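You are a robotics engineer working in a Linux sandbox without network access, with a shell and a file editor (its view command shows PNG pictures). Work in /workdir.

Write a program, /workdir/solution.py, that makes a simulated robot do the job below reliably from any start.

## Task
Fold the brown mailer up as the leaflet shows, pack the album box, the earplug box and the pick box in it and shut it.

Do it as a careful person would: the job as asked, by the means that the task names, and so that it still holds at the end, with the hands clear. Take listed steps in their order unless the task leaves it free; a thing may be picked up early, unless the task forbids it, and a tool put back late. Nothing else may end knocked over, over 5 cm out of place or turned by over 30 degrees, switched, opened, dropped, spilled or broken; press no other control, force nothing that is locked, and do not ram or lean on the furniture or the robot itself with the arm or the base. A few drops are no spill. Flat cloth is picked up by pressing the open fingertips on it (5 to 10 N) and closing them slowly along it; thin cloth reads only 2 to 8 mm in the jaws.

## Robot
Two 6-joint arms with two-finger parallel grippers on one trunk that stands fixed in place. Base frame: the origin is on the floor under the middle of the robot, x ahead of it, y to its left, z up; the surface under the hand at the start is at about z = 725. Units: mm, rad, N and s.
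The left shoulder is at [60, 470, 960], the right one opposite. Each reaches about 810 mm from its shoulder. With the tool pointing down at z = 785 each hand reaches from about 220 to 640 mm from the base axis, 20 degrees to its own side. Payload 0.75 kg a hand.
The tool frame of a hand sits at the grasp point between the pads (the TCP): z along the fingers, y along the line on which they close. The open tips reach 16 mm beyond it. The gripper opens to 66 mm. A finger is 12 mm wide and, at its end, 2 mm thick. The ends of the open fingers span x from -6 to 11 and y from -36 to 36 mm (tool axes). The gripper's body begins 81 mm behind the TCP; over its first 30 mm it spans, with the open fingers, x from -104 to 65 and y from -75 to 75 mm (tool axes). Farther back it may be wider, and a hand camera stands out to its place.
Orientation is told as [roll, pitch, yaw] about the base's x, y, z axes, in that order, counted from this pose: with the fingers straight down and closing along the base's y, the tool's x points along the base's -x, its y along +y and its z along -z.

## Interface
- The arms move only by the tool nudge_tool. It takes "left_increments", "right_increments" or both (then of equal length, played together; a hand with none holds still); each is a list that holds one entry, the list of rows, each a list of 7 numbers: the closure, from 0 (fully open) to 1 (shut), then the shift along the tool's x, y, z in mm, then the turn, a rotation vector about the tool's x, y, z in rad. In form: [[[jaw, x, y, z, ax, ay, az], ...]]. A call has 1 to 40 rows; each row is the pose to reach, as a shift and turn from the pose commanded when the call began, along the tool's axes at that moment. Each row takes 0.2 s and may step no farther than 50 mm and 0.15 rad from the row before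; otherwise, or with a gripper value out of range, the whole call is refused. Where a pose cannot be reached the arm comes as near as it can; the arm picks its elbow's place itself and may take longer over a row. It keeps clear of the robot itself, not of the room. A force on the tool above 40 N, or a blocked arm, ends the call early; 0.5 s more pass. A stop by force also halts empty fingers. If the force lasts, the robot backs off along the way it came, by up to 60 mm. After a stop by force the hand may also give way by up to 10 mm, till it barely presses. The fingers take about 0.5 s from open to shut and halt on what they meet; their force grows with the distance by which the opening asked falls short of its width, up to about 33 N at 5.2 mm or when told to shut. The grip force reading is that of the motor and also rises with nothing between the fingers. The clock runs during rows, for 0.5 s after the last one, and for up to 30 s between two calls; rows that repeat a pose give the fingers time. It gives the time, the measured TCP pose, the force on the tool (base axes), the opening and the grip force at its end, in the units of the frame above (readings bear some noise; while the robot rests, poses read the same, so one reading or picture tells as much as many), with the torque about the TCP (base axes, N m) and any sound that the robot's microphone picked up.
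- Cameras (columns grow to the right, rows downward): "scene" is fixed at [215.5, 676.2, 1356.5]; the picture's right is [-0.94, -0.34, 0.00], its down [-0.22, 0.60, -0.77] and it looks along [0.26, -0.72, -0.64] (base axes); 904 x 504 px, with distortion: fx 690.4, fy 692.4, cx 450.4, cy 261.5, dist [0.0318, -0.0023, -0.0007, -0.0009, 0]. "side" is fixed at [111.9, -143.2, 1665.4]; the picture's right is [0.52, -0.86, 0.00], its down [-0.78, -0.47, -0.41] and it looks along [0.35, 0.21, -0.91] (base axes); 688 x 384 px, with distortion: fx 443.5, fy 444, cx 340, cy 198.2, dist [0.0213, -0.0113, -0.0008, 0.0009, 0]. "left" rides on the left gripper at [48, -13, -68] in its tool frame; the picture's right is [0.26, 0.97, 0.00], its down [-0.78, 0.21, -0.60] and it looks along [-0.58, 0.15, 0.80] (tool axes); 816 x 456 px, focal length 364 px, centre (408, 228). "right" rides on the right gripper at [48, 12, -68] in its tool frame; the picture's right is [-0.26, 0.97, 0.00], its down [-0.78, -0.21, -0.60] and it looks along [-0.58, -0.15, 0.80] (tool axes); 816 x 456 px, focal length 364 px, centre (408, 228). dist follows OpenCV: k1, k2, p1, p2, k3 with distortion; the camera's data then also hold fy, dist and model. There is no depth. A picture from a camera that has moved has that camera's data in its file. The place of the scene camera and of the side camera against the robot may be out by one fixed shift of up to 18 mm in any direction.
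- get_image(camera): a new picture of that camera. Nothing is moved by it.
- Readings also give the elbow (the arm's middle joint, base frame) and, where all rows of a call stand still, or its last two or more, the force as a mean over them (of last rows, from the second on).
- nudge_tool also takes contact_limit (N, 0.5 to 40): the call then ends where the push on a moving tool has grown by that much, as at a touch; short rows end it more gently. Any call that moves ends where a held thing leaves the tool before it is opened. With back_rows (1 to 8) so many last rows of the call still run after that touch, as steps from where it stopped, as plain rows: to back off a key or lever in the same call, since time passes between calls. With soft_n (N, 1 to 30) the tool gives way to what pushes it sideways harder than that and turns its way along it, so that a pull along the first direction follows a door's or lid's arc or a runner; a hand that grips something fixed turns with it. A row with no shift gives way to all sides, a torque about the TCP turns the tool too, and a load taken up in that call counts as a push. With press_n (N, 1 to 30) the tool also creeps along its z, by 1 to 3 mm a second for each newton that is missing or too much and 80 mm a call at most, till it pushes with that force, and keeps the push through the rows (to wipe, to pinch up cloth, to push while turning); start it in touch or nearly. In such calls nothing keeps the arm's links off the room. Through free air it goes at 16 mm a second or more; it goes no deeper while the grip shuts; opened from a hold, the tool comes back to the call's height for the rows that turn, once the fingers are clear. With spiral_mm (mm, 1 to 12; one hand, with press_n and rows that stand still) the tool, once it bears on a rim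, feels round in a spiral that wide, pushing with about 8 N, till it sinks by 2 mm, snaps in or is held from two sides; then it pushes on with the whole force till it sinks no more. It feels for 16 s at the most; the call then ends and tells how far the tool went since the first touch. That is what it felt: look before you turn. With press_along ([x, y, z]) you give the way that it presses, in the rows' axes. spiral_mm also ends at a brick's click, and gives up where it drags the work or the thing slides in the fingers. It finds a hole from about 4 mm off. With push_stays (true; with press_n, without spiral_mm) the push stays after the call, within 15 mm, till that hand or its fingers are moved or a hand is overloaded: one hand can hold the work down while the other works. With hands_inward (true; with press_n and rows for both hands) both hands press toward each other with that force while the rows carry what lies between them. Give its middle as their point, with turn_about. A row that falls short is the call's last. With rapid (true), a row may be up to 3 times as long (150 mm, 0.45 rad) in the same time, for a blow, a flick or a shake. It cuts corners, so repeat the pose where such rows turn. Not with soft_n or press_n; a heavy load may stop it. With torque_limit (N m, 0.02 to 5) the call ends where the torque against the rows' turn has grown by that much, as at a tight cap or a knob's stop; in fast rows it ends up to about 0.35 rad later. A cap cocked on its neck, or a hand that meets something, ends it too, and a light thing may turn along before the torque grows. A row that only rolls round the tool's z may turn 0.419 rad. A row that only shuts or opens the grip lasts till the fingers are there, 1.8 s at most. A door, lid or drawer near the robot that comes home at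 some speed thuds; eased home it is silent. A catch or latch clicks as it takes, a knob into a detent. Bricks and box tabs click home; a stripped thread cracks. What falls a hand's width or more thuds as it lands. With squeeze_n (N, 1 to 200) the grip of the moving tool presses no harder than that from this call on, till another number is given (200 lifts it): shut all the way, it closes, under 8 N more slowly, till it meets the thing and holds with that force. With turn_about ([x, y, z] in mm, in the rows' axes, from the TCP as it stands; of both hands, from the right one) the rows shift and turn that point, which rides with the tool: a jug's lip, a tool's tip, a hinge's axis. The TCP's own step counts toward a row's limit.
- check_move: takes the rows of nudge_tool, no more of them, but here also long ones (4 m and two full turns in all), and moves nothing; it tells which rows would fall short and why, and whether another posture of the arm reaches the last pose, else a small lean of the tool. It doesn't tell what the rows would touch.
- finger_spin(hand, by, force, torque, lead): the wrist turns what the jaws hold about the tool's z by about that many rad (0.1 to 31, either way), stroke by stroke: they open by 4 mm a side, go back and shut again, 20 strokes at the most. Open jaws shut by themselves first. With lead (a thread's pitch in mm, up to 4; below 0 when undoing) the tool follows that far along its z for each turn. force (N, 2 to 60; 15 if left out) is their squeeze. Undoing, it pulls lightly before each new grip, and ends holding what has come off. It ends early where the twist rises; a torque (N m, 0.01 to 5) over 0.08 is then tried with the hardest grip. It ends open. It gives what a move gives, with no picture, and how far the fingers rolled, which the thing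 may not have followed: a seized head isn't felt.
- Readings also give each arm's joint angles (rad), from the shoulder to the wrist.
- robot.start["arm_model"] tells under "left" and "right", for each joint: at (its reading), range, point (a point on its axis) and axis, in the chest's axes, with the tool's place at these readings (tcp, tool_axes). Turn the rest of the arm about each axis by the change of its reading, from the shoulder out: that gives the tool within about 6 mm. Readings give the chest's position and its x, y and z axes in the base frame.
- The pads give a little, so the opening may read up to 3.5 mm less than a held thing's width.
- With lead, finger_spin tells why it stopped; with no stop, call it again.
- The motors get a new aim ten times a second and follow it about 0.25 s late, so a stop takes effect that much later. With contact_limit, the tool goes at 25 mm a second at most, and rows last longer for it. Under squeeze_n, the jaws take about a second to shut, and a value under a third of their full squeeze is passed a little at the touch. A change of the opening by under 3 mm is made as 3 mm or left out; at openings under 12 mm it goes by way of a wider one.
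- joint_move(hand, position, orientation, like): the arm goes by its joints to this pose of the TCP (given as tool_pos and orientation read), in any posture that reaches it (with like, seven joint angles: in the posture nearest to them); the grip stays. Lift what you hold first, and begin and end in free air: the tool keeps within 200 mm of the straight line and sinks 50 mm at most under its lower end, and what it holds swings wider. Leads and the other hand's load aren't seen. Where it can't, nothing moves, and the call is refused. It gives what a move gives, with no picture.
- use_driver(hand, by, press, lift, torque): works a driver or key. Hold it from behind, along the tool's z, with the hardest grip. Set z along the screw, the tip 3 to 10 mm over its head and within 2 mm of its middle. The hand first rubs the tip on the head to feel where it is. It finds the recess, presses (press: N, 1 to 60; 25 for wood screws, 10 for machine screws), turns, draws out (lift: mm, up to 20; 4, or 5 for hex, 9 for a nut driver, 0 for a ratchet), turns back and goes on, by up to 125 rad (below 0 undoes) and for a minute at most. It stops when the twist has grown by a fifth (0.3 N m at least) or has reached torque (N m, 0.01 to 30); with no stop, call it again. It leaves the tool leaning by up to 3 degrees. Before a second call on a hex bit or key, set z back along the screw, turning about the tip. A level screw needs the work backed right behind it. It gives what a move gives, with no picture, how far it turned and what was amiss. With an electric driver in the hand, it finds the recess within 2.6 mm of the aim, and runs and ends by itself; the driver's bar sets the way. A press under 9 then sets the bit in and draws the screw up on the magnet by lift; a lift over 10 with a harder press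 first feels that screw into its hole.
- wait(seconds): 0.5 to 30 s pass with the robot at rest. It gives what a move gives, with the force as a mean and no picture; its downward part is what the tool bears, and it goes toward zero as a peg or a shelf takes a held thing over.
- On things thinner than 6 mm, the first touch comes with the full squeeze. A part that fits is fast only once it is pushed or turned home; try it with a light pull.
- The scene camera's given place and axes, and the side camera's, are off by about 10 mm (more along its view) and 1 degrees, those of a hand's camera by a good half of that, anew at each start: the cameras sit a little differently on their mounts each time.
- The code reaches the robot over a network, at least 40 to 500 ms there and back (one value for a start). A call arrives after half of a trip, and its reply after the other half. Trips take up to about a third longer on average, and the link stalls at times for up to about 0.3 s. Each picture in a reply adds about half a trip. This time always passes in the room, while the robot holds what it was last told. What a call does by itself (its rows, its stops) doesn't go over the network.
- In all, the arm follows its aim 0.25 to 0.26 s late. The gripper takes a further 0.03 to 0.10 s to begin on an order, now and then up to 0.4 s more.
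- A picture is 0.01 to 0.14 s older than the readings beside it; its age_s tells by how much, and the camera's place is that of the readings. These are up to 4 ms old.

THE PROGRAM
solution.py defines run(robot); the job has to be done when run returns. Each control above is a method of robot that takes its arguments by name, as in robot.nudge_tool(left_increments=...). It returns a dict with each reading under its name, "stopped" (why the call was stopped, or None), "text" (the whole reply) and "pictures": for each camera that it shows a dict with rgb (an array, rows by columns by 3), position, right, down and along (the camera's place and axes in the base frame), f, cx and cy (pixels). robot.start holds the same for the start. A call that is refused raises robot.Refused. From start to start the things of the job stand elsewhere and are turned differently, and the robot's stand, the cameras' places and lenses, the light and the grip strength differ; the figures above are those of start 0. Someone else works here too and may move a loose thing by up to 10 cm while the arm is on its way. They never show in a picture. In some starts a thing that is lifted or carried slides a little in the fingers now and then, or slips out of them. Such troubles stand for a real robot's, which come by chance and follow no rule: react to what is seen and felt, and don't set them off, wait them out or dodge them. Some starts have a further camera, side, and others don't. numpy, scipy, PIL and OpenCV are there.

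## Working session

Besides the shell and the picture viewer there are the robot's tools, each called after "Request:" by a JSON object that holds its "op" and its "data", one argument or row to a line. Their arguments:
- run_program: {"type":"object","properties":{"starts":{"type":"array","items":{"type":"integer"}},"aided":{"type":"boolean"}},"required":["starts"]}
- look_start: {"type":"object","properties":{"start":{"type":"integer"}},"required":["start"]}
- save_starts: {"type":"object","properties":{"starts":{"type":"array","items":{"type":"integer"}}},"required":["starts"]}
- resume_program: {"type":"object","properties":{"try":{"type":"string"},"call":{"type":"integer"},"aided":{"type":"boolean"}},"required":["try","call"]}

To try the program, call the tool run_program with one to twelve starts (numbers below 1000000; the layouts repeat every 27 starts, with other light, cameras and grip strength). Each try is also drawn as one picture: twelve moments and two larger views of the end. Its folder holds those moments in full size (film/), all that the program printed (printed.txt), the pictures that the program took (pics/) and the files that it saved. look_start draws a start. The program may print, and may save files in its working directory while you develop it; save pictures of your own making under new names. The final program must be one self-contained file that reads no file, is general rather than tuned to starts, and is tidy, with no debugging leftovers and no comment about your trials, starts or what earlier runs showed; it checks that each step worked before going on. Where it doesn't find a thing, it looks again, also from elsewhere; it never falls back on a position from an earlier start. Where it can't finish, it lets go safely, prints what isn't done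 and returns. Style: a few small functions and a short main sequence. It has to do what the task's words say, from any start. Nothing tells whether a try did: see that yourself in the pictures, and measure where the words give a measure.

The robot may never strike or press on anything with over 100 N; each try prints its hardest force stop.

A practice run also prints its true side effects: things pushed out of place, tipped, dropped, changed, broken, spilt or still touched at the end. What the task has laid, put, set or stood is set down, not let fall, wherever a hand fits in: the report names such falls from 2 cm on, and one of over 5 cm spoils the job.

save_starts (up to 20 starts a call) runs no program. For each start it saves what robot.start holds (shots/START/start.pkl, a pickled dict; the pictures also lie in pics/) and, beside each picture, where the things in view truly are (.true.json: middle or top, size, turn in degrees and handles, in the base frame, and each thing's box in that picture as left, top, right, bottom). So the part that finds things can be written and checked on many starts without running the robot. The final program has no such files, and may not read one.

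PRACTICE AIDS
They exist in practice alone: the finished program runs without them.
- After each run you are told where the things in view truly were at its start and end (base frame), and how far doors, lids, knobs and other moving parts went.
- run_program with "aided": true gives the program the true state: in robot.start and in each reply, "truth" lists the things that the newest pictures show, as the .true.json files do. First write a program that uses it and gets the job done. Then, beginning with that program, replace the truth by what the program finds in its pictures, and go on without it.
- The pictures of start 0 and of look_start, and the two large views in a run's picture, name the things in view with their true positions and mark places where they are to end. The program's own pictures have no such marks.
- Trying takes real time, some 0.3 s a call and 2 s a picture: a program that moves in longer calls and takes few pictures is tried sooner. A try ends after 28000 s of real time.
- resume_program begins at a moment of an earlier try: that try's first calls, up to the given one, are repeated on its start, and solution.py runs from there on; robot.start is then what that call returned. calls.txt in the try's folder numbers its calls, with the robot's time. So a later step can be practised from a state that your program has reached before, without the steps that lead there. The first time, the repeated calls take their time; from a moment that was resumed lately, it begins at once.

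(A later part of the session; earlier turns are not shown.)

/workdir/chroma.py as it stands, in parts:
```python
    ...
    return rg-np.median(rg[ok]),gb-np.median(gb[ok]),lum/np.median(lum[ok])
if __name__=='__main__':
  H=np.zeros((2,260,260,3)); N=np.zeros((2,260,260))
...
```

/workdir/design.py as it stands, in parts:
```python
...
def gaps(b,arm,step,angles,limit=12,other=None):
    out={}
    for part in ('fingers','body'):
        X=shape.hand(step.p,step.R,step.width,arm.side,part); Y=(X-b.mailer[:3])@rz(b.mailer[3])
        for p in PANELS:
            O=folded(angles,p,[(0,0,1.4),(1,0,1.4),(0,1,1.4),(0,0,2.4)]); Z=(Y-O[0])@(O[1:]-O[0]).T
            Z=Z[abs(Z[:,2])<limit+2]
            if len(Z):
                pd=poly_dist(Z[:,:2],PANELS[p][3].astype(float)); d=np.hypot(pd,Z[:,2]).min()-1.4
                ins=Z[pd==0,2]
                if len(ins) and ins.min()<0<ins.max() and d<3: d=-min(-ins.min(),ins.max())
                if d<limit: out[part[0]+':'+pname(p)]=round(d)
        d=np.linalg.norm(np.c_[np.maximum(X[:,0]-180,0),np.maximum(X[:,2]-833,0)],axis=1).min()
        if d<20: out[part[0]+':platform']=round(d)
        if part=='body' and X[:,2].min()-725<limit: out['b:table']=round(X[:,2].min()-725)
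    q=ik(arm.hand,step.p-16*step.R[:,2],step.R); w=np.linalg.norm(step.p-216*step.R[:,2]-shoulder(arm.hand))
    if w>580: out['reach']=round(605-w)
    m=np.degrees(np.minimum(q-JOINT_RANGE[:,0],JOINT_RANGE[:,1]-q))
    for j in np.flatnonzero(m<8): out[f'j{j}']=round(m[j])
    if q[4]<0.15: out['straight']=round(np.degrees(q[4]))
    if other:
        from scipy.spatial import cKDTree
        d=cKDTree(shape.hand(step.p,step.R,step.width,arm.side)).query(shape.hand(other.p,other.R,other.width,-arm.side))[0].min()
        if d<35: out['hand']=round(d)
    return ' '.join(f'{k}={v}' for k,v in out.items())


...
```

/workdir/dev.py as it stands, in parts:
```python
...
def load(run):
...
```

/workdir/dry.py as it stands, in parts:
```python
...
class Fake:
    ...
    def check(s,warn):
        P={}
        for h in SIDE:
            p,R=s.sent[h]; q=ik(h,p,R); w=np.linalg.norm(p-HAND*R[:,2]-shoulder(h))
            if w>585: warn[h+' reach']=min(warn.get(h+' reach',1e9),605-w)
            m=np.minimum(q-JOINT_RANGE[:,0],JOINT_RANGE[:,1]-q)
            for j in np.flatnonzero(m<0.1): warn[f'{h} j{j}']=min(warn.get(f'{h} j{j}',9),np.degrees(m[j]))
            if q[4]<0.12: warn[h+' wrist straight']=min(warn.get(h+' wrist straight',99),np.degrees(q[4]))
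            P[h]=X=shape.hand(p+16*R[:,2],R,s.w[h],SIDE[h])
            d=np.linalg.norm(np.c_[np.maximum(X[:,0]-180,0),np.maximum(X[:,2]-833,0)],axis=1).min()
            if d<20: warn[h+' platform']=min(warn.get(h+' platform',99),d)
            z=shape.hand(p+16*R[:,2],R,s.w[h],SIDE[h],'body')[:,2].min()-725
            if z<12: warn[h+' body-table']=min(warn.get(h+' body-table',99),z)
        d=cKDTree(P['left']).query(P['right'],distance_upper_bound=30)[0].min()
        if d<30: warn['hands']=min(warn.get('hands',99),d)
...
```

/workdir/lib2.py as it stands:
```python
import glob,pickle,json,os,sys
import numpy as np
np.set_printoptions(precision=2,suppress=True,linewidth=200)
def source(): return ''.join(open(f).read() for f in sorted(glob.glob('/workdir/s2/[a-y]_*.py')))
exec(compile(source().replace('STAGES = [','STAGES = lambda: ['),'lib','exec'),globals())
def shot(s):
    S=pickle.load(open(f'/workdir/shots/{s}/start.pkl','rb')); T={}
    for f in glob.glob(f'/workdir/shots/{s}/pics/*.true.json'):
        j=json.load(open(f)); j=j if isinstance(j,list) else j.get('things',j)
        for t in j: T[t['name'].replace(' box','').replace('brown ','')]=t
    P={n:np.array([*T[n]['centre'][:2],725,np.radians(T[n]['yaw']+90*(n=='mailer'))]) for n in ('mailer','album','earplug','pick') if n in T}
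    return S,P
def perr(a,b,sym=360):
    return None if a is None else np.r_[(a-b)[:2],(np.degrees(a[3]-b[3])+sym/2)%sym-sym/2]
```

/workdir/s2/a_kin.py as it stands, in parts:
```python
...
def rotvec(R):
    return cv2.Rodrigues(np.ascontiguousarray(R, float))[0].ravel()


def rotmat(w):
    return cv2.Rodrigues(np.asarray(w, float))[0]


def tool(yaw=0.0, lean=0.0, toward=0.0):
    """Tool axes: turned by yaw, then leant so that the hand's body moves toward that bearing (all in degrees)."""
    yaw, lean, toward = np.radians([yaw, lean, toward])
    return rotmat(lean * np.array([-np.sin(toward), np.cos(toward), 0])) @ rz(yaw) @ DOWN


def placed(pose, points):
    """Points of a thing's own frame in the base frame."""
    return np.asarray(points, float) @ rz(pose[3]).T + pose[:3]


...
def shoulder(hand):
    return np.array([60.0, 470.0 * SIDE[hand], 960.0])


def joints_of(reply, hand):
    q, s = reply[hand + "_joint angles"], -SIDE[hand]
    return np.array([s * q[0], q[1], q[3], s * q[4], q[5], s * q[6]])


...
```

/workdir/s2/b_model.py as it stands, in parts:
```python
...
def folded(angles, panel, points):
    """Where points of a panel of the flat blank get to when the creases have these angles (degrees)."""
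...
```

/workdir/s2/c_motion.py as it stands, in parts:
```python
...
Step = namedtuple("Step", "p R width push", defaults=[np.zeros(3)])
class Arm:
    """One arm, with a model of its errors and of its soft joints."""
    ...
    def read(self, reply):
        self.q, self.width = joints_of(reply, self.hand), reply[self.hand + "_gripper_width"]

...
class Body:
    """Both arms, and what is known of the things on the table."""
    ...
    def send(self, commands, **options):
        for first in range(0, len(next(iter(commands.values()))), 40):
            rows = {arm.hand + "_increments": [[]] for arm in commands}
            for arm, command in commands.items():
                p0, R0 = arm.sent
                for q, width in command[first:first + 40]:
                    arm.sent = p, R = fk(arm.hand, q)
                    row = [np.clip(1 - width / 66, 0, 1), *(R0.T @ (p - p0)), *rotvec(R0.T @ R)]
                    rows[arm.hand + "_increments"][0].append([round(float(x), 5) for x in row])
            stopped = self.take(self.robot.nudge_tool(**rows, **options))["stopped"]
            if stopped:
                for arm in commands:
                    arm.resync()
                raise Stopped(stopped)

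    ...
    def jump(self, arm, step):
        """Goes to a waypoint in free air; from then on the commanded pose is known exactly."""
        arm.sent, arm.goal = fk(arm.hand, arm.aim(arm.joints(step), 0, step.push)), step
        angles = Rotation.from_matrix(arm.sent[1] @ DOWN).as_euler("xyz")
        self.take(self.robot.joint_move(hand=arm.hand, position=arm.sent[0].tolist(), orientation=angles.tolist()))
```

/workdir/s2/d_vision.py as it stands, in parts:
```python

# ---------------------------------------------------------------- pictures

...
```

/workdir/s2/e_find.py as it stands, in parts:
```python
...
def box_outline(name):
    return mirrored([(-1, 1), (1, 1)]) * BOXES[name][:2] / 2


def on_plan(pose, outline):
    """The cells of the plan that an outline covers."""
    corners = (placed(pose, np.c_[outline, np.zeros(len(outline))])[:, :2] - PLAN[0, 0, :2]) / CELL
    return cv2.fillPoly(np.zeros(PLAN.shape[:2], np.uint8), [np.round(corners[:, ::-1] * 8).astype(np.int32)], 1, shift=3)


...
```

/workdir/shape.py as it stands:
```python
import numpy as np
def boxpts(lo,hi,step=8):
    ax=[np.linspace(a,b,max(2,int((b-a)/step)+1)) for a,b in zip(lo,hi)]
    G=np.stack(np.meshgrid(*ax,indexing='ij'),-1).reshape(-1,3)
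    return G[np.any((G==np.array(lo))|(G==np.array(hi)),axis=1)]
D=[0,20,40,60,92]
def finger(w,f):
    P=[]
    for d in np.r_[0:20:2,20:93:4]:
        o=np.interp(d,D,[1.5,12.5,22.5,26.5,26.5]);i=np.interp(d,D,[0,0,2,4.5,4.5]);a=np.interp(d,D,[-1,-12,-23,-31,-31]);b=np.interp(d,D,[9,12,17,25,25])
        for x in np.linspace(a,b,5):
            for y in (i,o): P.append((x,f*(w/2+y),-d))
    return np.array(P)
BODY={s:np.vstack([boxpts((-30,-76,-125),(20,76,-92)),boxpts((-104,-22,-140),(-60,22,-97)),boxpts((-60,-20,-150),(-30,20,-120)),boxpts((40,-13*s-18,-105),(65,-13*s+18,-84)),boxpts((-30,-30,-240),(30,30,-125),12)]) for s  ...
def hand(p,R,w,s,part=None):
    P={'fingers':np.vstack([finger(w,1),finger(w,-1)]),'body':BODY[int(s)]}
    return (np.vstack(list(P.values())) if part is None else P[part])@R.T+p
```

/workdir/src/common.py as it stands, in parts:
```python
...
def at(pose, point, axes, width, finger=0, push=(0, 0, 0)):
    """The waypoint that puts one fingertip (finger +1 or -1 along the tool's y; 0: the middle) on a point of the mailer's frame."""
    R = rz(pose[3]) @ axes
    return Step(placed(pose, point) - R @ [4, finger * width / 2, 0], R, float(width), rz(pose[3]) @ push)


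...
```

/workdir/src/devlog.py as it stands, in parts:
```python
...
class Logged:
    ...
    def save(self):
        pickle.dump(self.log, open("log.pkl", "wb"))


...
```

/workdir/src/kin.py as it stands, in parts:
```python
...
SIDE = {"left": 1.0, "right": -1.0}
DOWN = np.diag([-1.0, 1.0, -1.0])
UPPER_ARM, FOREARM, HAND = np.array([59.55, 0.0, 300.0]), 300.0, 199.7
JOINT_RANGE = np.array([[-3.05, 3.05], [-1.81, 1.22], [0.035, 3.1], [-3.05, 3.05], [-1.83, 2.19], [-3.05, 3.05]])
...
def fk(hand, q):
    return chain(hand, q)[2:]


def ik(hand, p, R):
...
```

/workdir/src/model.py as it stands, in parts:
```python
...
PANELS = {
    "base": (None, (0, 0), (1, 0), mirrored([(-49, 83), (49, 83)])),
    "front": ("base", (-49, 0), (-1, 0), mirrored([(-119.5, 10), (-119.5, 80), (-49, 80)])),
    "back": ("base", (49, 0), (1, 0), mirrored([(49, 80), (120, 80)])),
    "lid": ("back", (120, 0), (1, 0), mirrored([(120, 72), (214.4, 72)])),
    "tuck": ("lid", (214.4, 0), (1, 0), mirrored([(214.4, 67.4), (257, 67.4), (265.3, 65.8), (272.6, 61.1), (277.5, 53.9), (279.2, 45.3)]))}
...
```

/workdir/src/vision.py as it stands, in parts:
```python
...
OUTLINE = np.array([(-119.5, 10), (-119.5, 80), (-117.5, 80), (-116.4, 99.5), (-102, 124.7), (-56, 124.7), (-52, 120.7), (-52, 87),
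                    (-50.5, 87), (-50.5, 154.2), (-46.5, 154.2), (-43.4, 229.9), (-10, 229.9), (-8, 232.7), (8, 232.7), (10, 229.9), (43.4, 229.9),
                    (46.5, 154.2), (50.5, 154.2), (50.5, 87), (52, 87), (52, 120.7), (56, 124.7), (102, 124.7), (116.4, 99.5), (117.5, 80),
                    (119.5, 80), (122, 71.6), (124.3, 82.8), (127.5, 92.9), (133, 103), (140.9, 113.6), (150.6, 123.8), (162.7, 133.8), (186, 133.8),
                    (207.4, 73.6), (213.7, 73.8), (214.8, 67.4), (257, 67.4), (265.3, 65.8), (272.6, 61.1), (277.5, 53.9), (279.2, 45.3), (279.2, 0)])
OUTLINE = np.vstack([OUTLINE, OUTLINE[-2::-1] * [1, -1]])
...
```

View /workdir/start0/pics/000_scene.png

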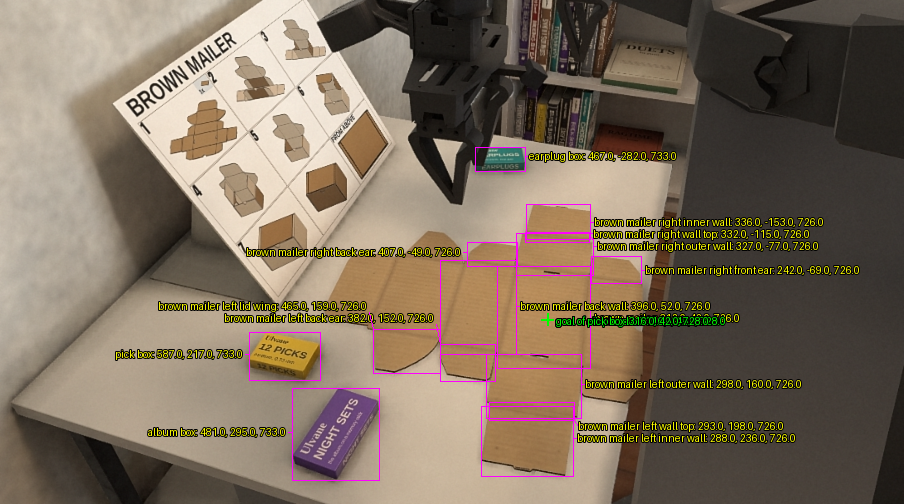

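```bash
cd /workdir; cat d2.py | head -30; cat > dry2.py <<'EOF'
# dry run of s2 on a kinematic stand-in: reach, clearance warnings, low-height map
import lib2
from lib2 import *
import shape
from scipy.spatial import cKDTree
def cloud(pose, angles, step=8):
    out=[]
    for name,(parent,crease,direction,outline) in PANELS.items():
        key=(name,step)
        if key not in cloud.c:
            lo,hi=outline.min(0),outline.max(0); G=np.stack(np.meshgrid(*[np.linspace(a,b,int((b-a)/step)+2) for a,b in zip(lo,hi)]),-1).reshape(-1,2)
            G=G[[cv2.pointPolygonTest(outline.astype(np.float32),tuple(map(float,g)),True)>-0.5 for g in G]]
            cloud.c[key]=np.c_[G,np.full(len(G),1.4)]
        out.append(placed(pose,folded(angles,name,cloud.c[key])))
    return np.vstack(out)
cloud.c={}
class Fake:
    class Refused(Exception): pass
    def __init__(s,start):
        s.start=dict(start); s.last=dict(start); s.n=0; s.t=0; s.warn={}; s.tag=''; s.body=None
        s.sent={h:fk(h,joints_of(start,h)) for h in SIDE}; s.w={h:start[h+'_gripper_width'] for h in SIDE}
        s.low=np.full(PLAN.shape[:2],999.); s.map=True; s.trace=[]
    def reply(s):
        r=dict(s.last); r['stopped']=None; r['text']=''; r['time']=s.t; r['heard']='click'; r['pictures']={}
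        for h in SIDE:
            q=ik(h,*s.sent[h]); k=-SIDE[h]; r[h+'_joint angles']=[k*q[0],q[1],0,q[2],k*q[3],q[4],k*q[5]]; r[h+'_gripper_width']=s.w[h]
        s.n+=1; return r
    def check(s,warn,moving,tree):
        P={}
        def note(k,v): warn[k]=min(warn.get(k,1e9),v)
        for h in SIDE:
            p,R=s.sent[h]; q=ik(h,p,R); w=np.linalg.norm(p-HAND*R[:,2]-shoulder(h))
            P[h]=X=shape.hand(p+16*R[:,2],R,s.w[h],SIDE[h])
            if h not in moving: continue
            if w>590: note(h+' reach',605-w)
            m=np.minimum(q-JOINT_RANGE[:,0],JOINT_RANGE[:,1]-q)
            for j in np.flatnonzero(m<0.1): note(f'{h} j{j}',np.degrees(m[j]))
            if q[4]<0.12: note(h+' wrist straight',np.degrees(q[4]))
            d=np.linalg.norm(np.c_[np.maximum(X[:,0]-180,0),np.maximum(X[:,2]-833,0)],axis=1).min()
            if d<15: note(h+' platform',d)
            L=X[abs(X[:,1])<330]
            if len(L):
                d=(-(L[:,0]-585)*0.866+(L[:,2]-725)*0.5)[L[:,2]<1000]
                if len(d) and d.min()<10: note(h+' leaflet',d.min())
            z=shape.hand(p+16*R[:,2],R,s.w[h],SIDE[h],'body')[:,2].min()-725
            if z<10: note(h+' body-table',z)
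            if tree is not None:
                d=tree.query(X,distance_upper_bound=20)[0].min()
                if d<14: note(h+' travel-mailer',d)
                if X[:,2].min()<725+25: note(h+' travel-low',X[:,2].min()-725)
            if s.map:
                ij=np.round((X[:,:2]-PLAN[0,0,:2])/CELL).astype(int); ok=(ij>=0).all(1)&(ij<PLAN.shape[:2]).all(1)
                np.minimum.at(s.low,tuple(ij[ok].T),X[ok,2]-725)
        d=cKDTree(P['left']).query(P['right'],distance_upper_bound=30)[0].min()
        if d<20: note('hands',d)
    def nudge_tool(s,left_increments=None,right_increments=None,**k):
        rows={h:r[0] for h,r in (('left',left_increments),('right',right_increments)) if r}; s0=dict(s.sent); warn={}
        names=[]; f=sys._getframe()
        while f: names.append(f.f_code.co_name); f=f.f_back
        travel='travel' in names
        names=[n for n in names if n not in ('nudge_tool','send','move','travel','<lambda>','until','<module>','dry','<listcomp>')]
        tree=cKDTree(cloud(s.body.mailer,s.body.angles)) if travel and s.body.mailer is not None else None
        for i in range(len(next(iter(rows.values())))):
            for h in rows:
                r=rows[h][i]; p,R=s0[h]; new=(p+R@r[1:4],R@rotmat(r[4:7]))
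                if np.linalg.norm(new[0]-s.sent[h][0])>50 or np.linalg.norm(rotvec(s.sent[h][1].T@new[1]))>0.15: warn[h+' STEP']=i
                s.sent[h]=new; s.w[h]=66*(1-r[0])
            s.check(warn,rows,tree); s.t+=0.2
        s.t+=0.8
        for k,v in warn.items(): s.warn.setdefault(k,[]).append(('/'.join(names[::-1][:1]+names[:1])+f'#{s.n+1}',round(float(v))))
        return s.reply()
    def joint_move(s,hand,position,orientation,**k):
        s.sent[hand]=(np.array(position),Rotation.from_euler('xyz',orientation).as_matrix()@DOWN); s.t+=3; return s.reply()
    def wait(s,seconds): s.t+=seconds; return s.reply()
    def dev_box(s,*a): pass
def dry(s,stages,mailer=None,show=True):
    S,P=shot(s); f=Fake(S); lib2.Arm.aim=lambda s,q,*a:q; lib2.inspect=lambda *a,**k:None
    f.body=body=Body(f); body.mailer=P.pop('mailer'); body.boxes=P
    if mailer is not None: body.mailer=np.array(mailer,float)
    for arm in body.arms: body.jump(arm, Step(np.array([330, 300 * arm.side, 930.0]), tool(-60 * arm.side), 66.0))
    for st in stages:
        f.map=st!='pack'; t=f.t; getattr(lib2,st)(body)
        if show: print(st,round(f.t-t),end='; ')
    if show:
        print('\ntime',round(f.t),'calls',f.n)
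        for k,v in f.warn.items(): print('!!',k,' '.join(f'{a}:{b}' for a,b in v)[:400])
    return f
ALL='lift_back lift_front stand_walls fold_ears roll_right roll_left pack fold_wings shut'.split()
if __name__=='__main__':
    f=dry(21,ALL,(285,40,725,0.2)); g=dry(21,ALL[:1],(335,30,725,-0.2))
    np.save('low.npy',np.array([f.low,g.low]))
EOF
python3 dry2.py
```

```text
from dev import *
for s in range(27):
    T={}
    for f in glob.glob(f'shots/{s}/pics/*.true.json'):
        j=json.load(open(f)); j=j if isinstance(j,list) else j.get('things',j)
        for t in j: T[t['name']]=t
    m=T['brown mailer']; o=f"{s:2d} M({m['centre'][0]:.0f},{m['centre'][1]:.0f},{m['yaw']+90:.0f})"
    for n in ('album','earplug','pick'):
        t=T.get(n+' box')
        if not t: o+=' --'; continue
        c=np.array(t['centre']); h='left' if c[1]>0 else 'right'; d=(c-shoulder(h))[:2]
        o+=f" {n[0]}({c[0]:.0f},{c[1]:.0f},{t['yaw']:.0f}|{np.linalg.norm(d):.0f})"
    print(o)
print(T['album box'])
lift_back 85; lift_front 112; stand_walls 95; fold_ears 115; roll_right 84; roll_left 70; pack 129; fold_wings 111; shut 82; 
time 889 calls 253
!! left leaflet stand_walls/swing_lid#69:-2 stand_walls/swing_lid#70:6 stand_walls/overfold#74:4 pack/pick_up#179:5
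!! left j1 stand_walls/overfold#74:1 stand_walls/overfold#75:3
!! right travel-mailer roll_right/retire#124:12 roll_right/roll_side#125:5
!! hands roll_right/roll_side#129:20 roll_left/roll_side#158:20 roll_left/leave_side#161:3
!! left travel-mailer roll_left/retire#153:12 roll_left/roll_side#154:5
!! right leaflet pack/pick_up#166:0 pack/pick_up#167:-15 pack/pick_up#168:0 pack/pick_up#169:9
!! right platform shut/release_flap#235:8 shut/release_flap#236:11
!! left platform shut/tuck_in#250:2 shut/tuck_in#252:4
lift_back 85; 
time 91 calls 30
```

```bash
cd /workdir; cat > km.py <<'EOF'
from lib2 import *
low=np.load('low.npy').min(0)
im=np.full((*low.shape,3),255,np.uint8)
im[low<45]=(200,255,255); im[low<32]=(120,200,255); im[low<22]=(60,60,255)
for x in (285,335,368):
    m=on_plan(np.array([x,0,725,0]),OUTLINE); e=m-cv2.erode(m,np.ones((3,3),np.uint8)); im[e>0]=(0,80,120)
k=4; im=cv2.resize(im,None,fx=k,fy=k,interpolation=cv2.INTER_NEAREST)
def px(p): return np.round(((np.array(p)[...,:2]-PLAN[0,0,:2])/CELL+0.5)*k).astype(np.int32)[...,::-1]
for s in range(27):
    S,P=shot(s)
    for n,c in (('album',(200,0,200)),('earplug',(160,160,0)),('pick',(0,160,0))):
        if n in P: cv2.polylines(im,[px(placed(P[n],np.c_[box_outline(n),np.zeros(4)])).copy()],True,c,1)
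im=im[::-1,::-1].copy()
for x in range(200,740,100): cv2.putText(im,str(x),(2,im.shape[0]-px((x,0))[1]),0,0.4,(0,0,0))
for y in range(-500,501,100): cv2.putText(im,str(y),(im.shape[1]-px((0,y))[0]-10,im.shape[0]-5),0,0.4,(0,0,0))
cv2.imwrite('pics/keep.png',im)
EOF
python3 km.py; python3 - <<'EOF'
import json,glob
for s in range(27):
    T={}
    for f in glob.glob(f'/workdir/shots/{s}/pics/*.true.json'):
        j=json.load(open(f)); j=j if isinstance(j,list) else j.get('things',j)
        for t in j: T[t['name']]=t
    if s==0: print(list(T))
EOF
```

```text
['brown mailer', 'album box', 'brown mailer inside', 'earplug box', 'pick box', 'brown mailer left back ear', 'brown mailer right outer wall', 'brown mailer right wall top', 'brown mailer left wall top', 'brown mailer right inner wall', 'brown mailer left outer wall', 'brown mailer left inner wall', 'brown mailer left lid wing', 'brown mailer right front ear', 'brown mailer right back ear', 'brown mailer back wall']
```

View /workdir/pics/keep.png

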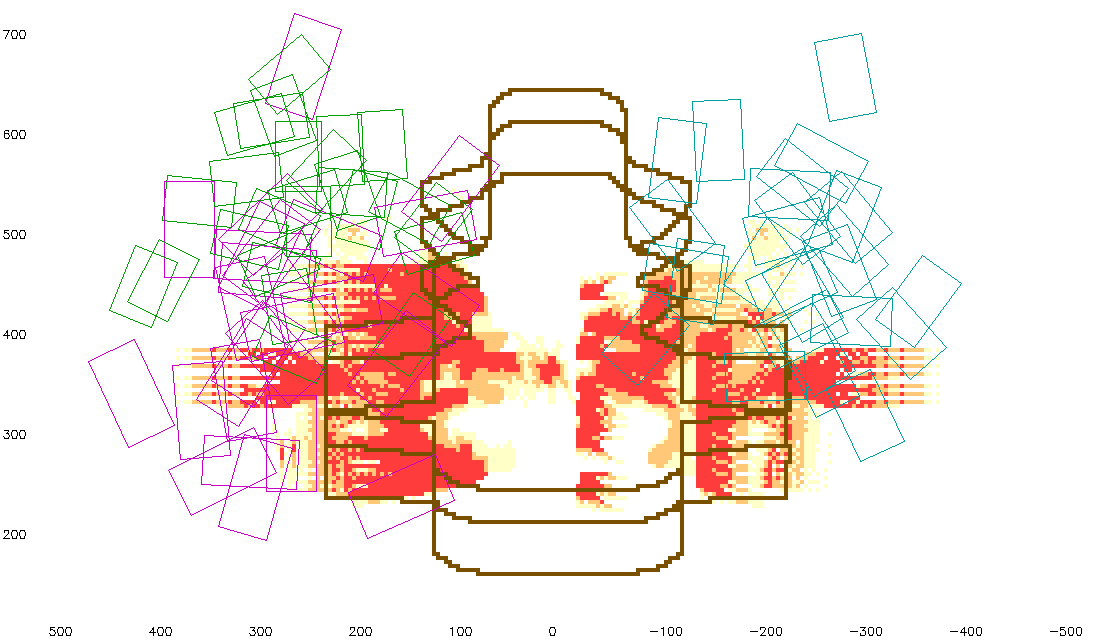

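```bash
cd /workdir; python3 - <<'EOF'
from lib2 import *
from scipy.spatial import cKDTree
def rim(p,o):
    P=placed(p,np.c_[o,np.zeros(len(o))])[:,:2]; return np.vstack([np.linspace(a,b,30) for a,b in zip(P,np.roll(P,-1,0))])
g=[];h=[]
for s in range(27):
    S,P=shot(s); R={n:rim(p,OUTLINE if n=='mailer' else box_outline(n)) for n,p in P.items()}
    if 'album' in R and 'pick' in R: g.append(cKDTree(R['album']).query(R['pick'])[0].min())
    h.append(min(cKDTree(R['mailer']).query(R[n])[0].min() for n in R if n!='mailer'))
print(np.sort(g).round(),np.sort(h).round())
L=pickle.load(open(glob.glob('runs/042*/log.pkl')[0],'rb'))
for t in L[-1][2]['truth']: print({k:v for k,v in t.items() if k not in('box',)})
print(L[-2][2]['text'])
EOF
grep -n "dev_box\|def box\|held" src/exp1[5-7].py | head -20
```

```text
[ 24.  29.  31.  33.  36.  41.  41.  42.  47.  48.  51.  57.  59.  66.  71.  80.  83.  97.  99. 102. 113. 133. 144. 149. 178. 190. 228.] [ 1.  7. 14. 16. 20. 20. 21. 24. 24. 25. 28. 30. 31. 33. 34. 36. 38. 39. 42. 46. 47. 48. 48. 49. 50. 61. 63.]
{'name': 'brown mailer', 'centre': [363.0, -7.0, 726.0], 'size': [166.0, 98.0, 3.0], 'yaw': -91.0, 'tilt': 0, 'foot_top_z': [725.0, 728.0]}
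{'name': 'album box', 'centre': [374.0, -14.0, 768.0], 'size': [95.0, 50.0, 16.0], 'yaw': -92.0, 'tilt': 0, 'foot_top_z': [760.0, 776.0]}
{'name': 'brown mailer inside', 'top': [367.0, -7.0, 728.0], 'size': [122.0, 71.0], 'yaw': -91.0}
{'name': 'earplug box', 'centre': [365.0, -8.0, 736.0], 'size': [80.0, 48.0, 16.0], 'yaw': -2.0, 'tilt': 0, 'foot_top_z': [728.0, 744.0]}
{'name': 'pick box', 'centre': [369.0, -8.0, 752.0], 'size': [70.0, 45.0, 16.0], 'yaw': 178.0, 'tilt': 0, 'foot_top_z': [744.0, 760.0]}
{'name': 'brown mailer right wall top', 'centre': [361.0, -87.0, 798.0], 'moves': 'turns', 'axis': [-1.0, 0.02, 0.0], 'pivot': [361.0, -90.0, 798.0], 'now': 80.0, 'shut_open': [90.0, 0.0]}
{'name': 'brown mailer lid', 'centre': [364.0, -7.0, 796.0], 'moves': 'turns', 'axis': [-0.02, -1.0, 0.0], 'pivot': [411.0, -8.0, 797.0], 'now': 91.5, 'shut_open': [90.0, 0.0]}
{'name': 'brown mailer left wall top', 'centre': [364.0, 74.0, 798.0], 'moves': 'turns', 'axis': [1.0, -0.02, 0.0], 'pivot': [364.0, 77.0, 797.0], 'now': 82.0, 'shut_open': [90.0, 0.0]}
{'name': 'brown mailer tuck flap', 'centre': [317.0, -6.0, 762.0], 'handles': [[317.0, -6.0, 738.0]], 'moves': 'turns', 'axis': [-0.02, -1.0, 0.0], 'pivot': [317.0, -6.0, 794.0], 'now': 88.1, 'shut_open': [90.0, 0.0]}
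{'name': 'brown mailer front wall', 'centre': [314.0, -6.0, 762.0], 'moves': 'turns', 'axis': [0.02, 1.0, 0.0], 'pivot': [314.0, -6.0, 726.0], 'now': 90.0, 'shut_open': [90.0, 0.0]}
{'name': 'brown mailer right lid wing', 'centre': [364.0, -79.0, 770.0], 'handles': [[357.0, -79.0, 742.0]], 'moves': 'turns', 'axis': [1.0, -0.02, 0.03], 'pivot': [364.0, -79.0, 796.0], 'now': 89.2, 'shut_open': [90.0, 0.0]}
{'name': 'brown mailer right outer wall', 'centre': [361.0, -90.0, 762.0], 'moves': 'turns', 'axis': [-1.0, 0.02, 0.0], 'pivot': [361.0, -90.0, 726.0], 'now': 89.7, 'shut_open': [90.0, 0.0]}
{'name': 'brown mailer left lid wing', 'centre': [367.0, 66.0, 770.0], 'handles': [[360.0, 66.0, 742.0]], 'moves': 'turns', 'axis': [-1.0, 0.02, -0.03], 'pivot': [367.0, 65.0, 796.0], 'now': 89.2, 'shut_open': [90.0, 0.0]}
{'name': 'brown mailer right inner wall', 'centre': [361.0, -83.0, 764.0], 'handles': [[361.0, -83.0, 737.0]], 'moves': 'turns', 'axis': [-1.0, 0.02, 0.0], 'pivot': [361.0, -84.0, 799.0], 'now': 99.3, 'shut_open': [90.0, 0.0]}
{'name': 'brown mailer left inner wall', 'centre': [364.0, 70.0, 764.0], 'handles': [[364.0, 69.0, 736.0]], 'moves': 'turns', 'axis': [1.0, -0.02, 0.0], 'pivot': [364.0, 70.0, 798.0], 'now': 97.4, 'shut_open': [90.0, 0.0]}
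{'name': 'brown mailer left outer wall', 'centre': [364.0, 77.0, 762.0], 'moves': 'turns', 'axis': [1.0, -0.02, 0.0], 'pivot': [364.0, 77.0, 726.0], 'now': 89.7, 'shut_open': [90.0, 0.0]}
time: 1054.0
left_tool_pos: [297.0, 38.8, 858.6]
left_orientation: [0.051, -0.911, -0.079]
left_contact_force: [0.0, -2.7, -2.5]
left_mean force: [0.57, -2.53, -2.38]
left_ft_torque: [-0.05, 0.01, -0.03]
left_gripper_width: 0.0
left_finger_force: 25.6
left_joint angles: [1.388, 0.571, 0.0, 1.728, -1.141, 1.019, 2.066]
left_elbow: [98.8, 260.9, 1180.0]
right_tool_pos: [358.1, -134.3, 883.4]
right_orientation: [0.713, -0.033, 0.408]
right_contact_force: [2.8, 1.6, -1.4]
right_mean force: [3.31, 2.05, -1.36]
right_ft_torque: [-0.02, 0.07, -0.01]
right_gripper_width: 0.0
right_finger_force: 25.9
right_joint angles: [0.553, 0.384, 0.0, 1.836, 0.881, 0.988, -0.401]
right_elbow: [202.2, -381.9, 1215.9]
chest position: [-0.1, -0.2, 960.0]
chest axes: [[1.0, 0.0, 0.0], [0.0, 1.0, 0.0], [0.0, 0.0, 1.0]]
```

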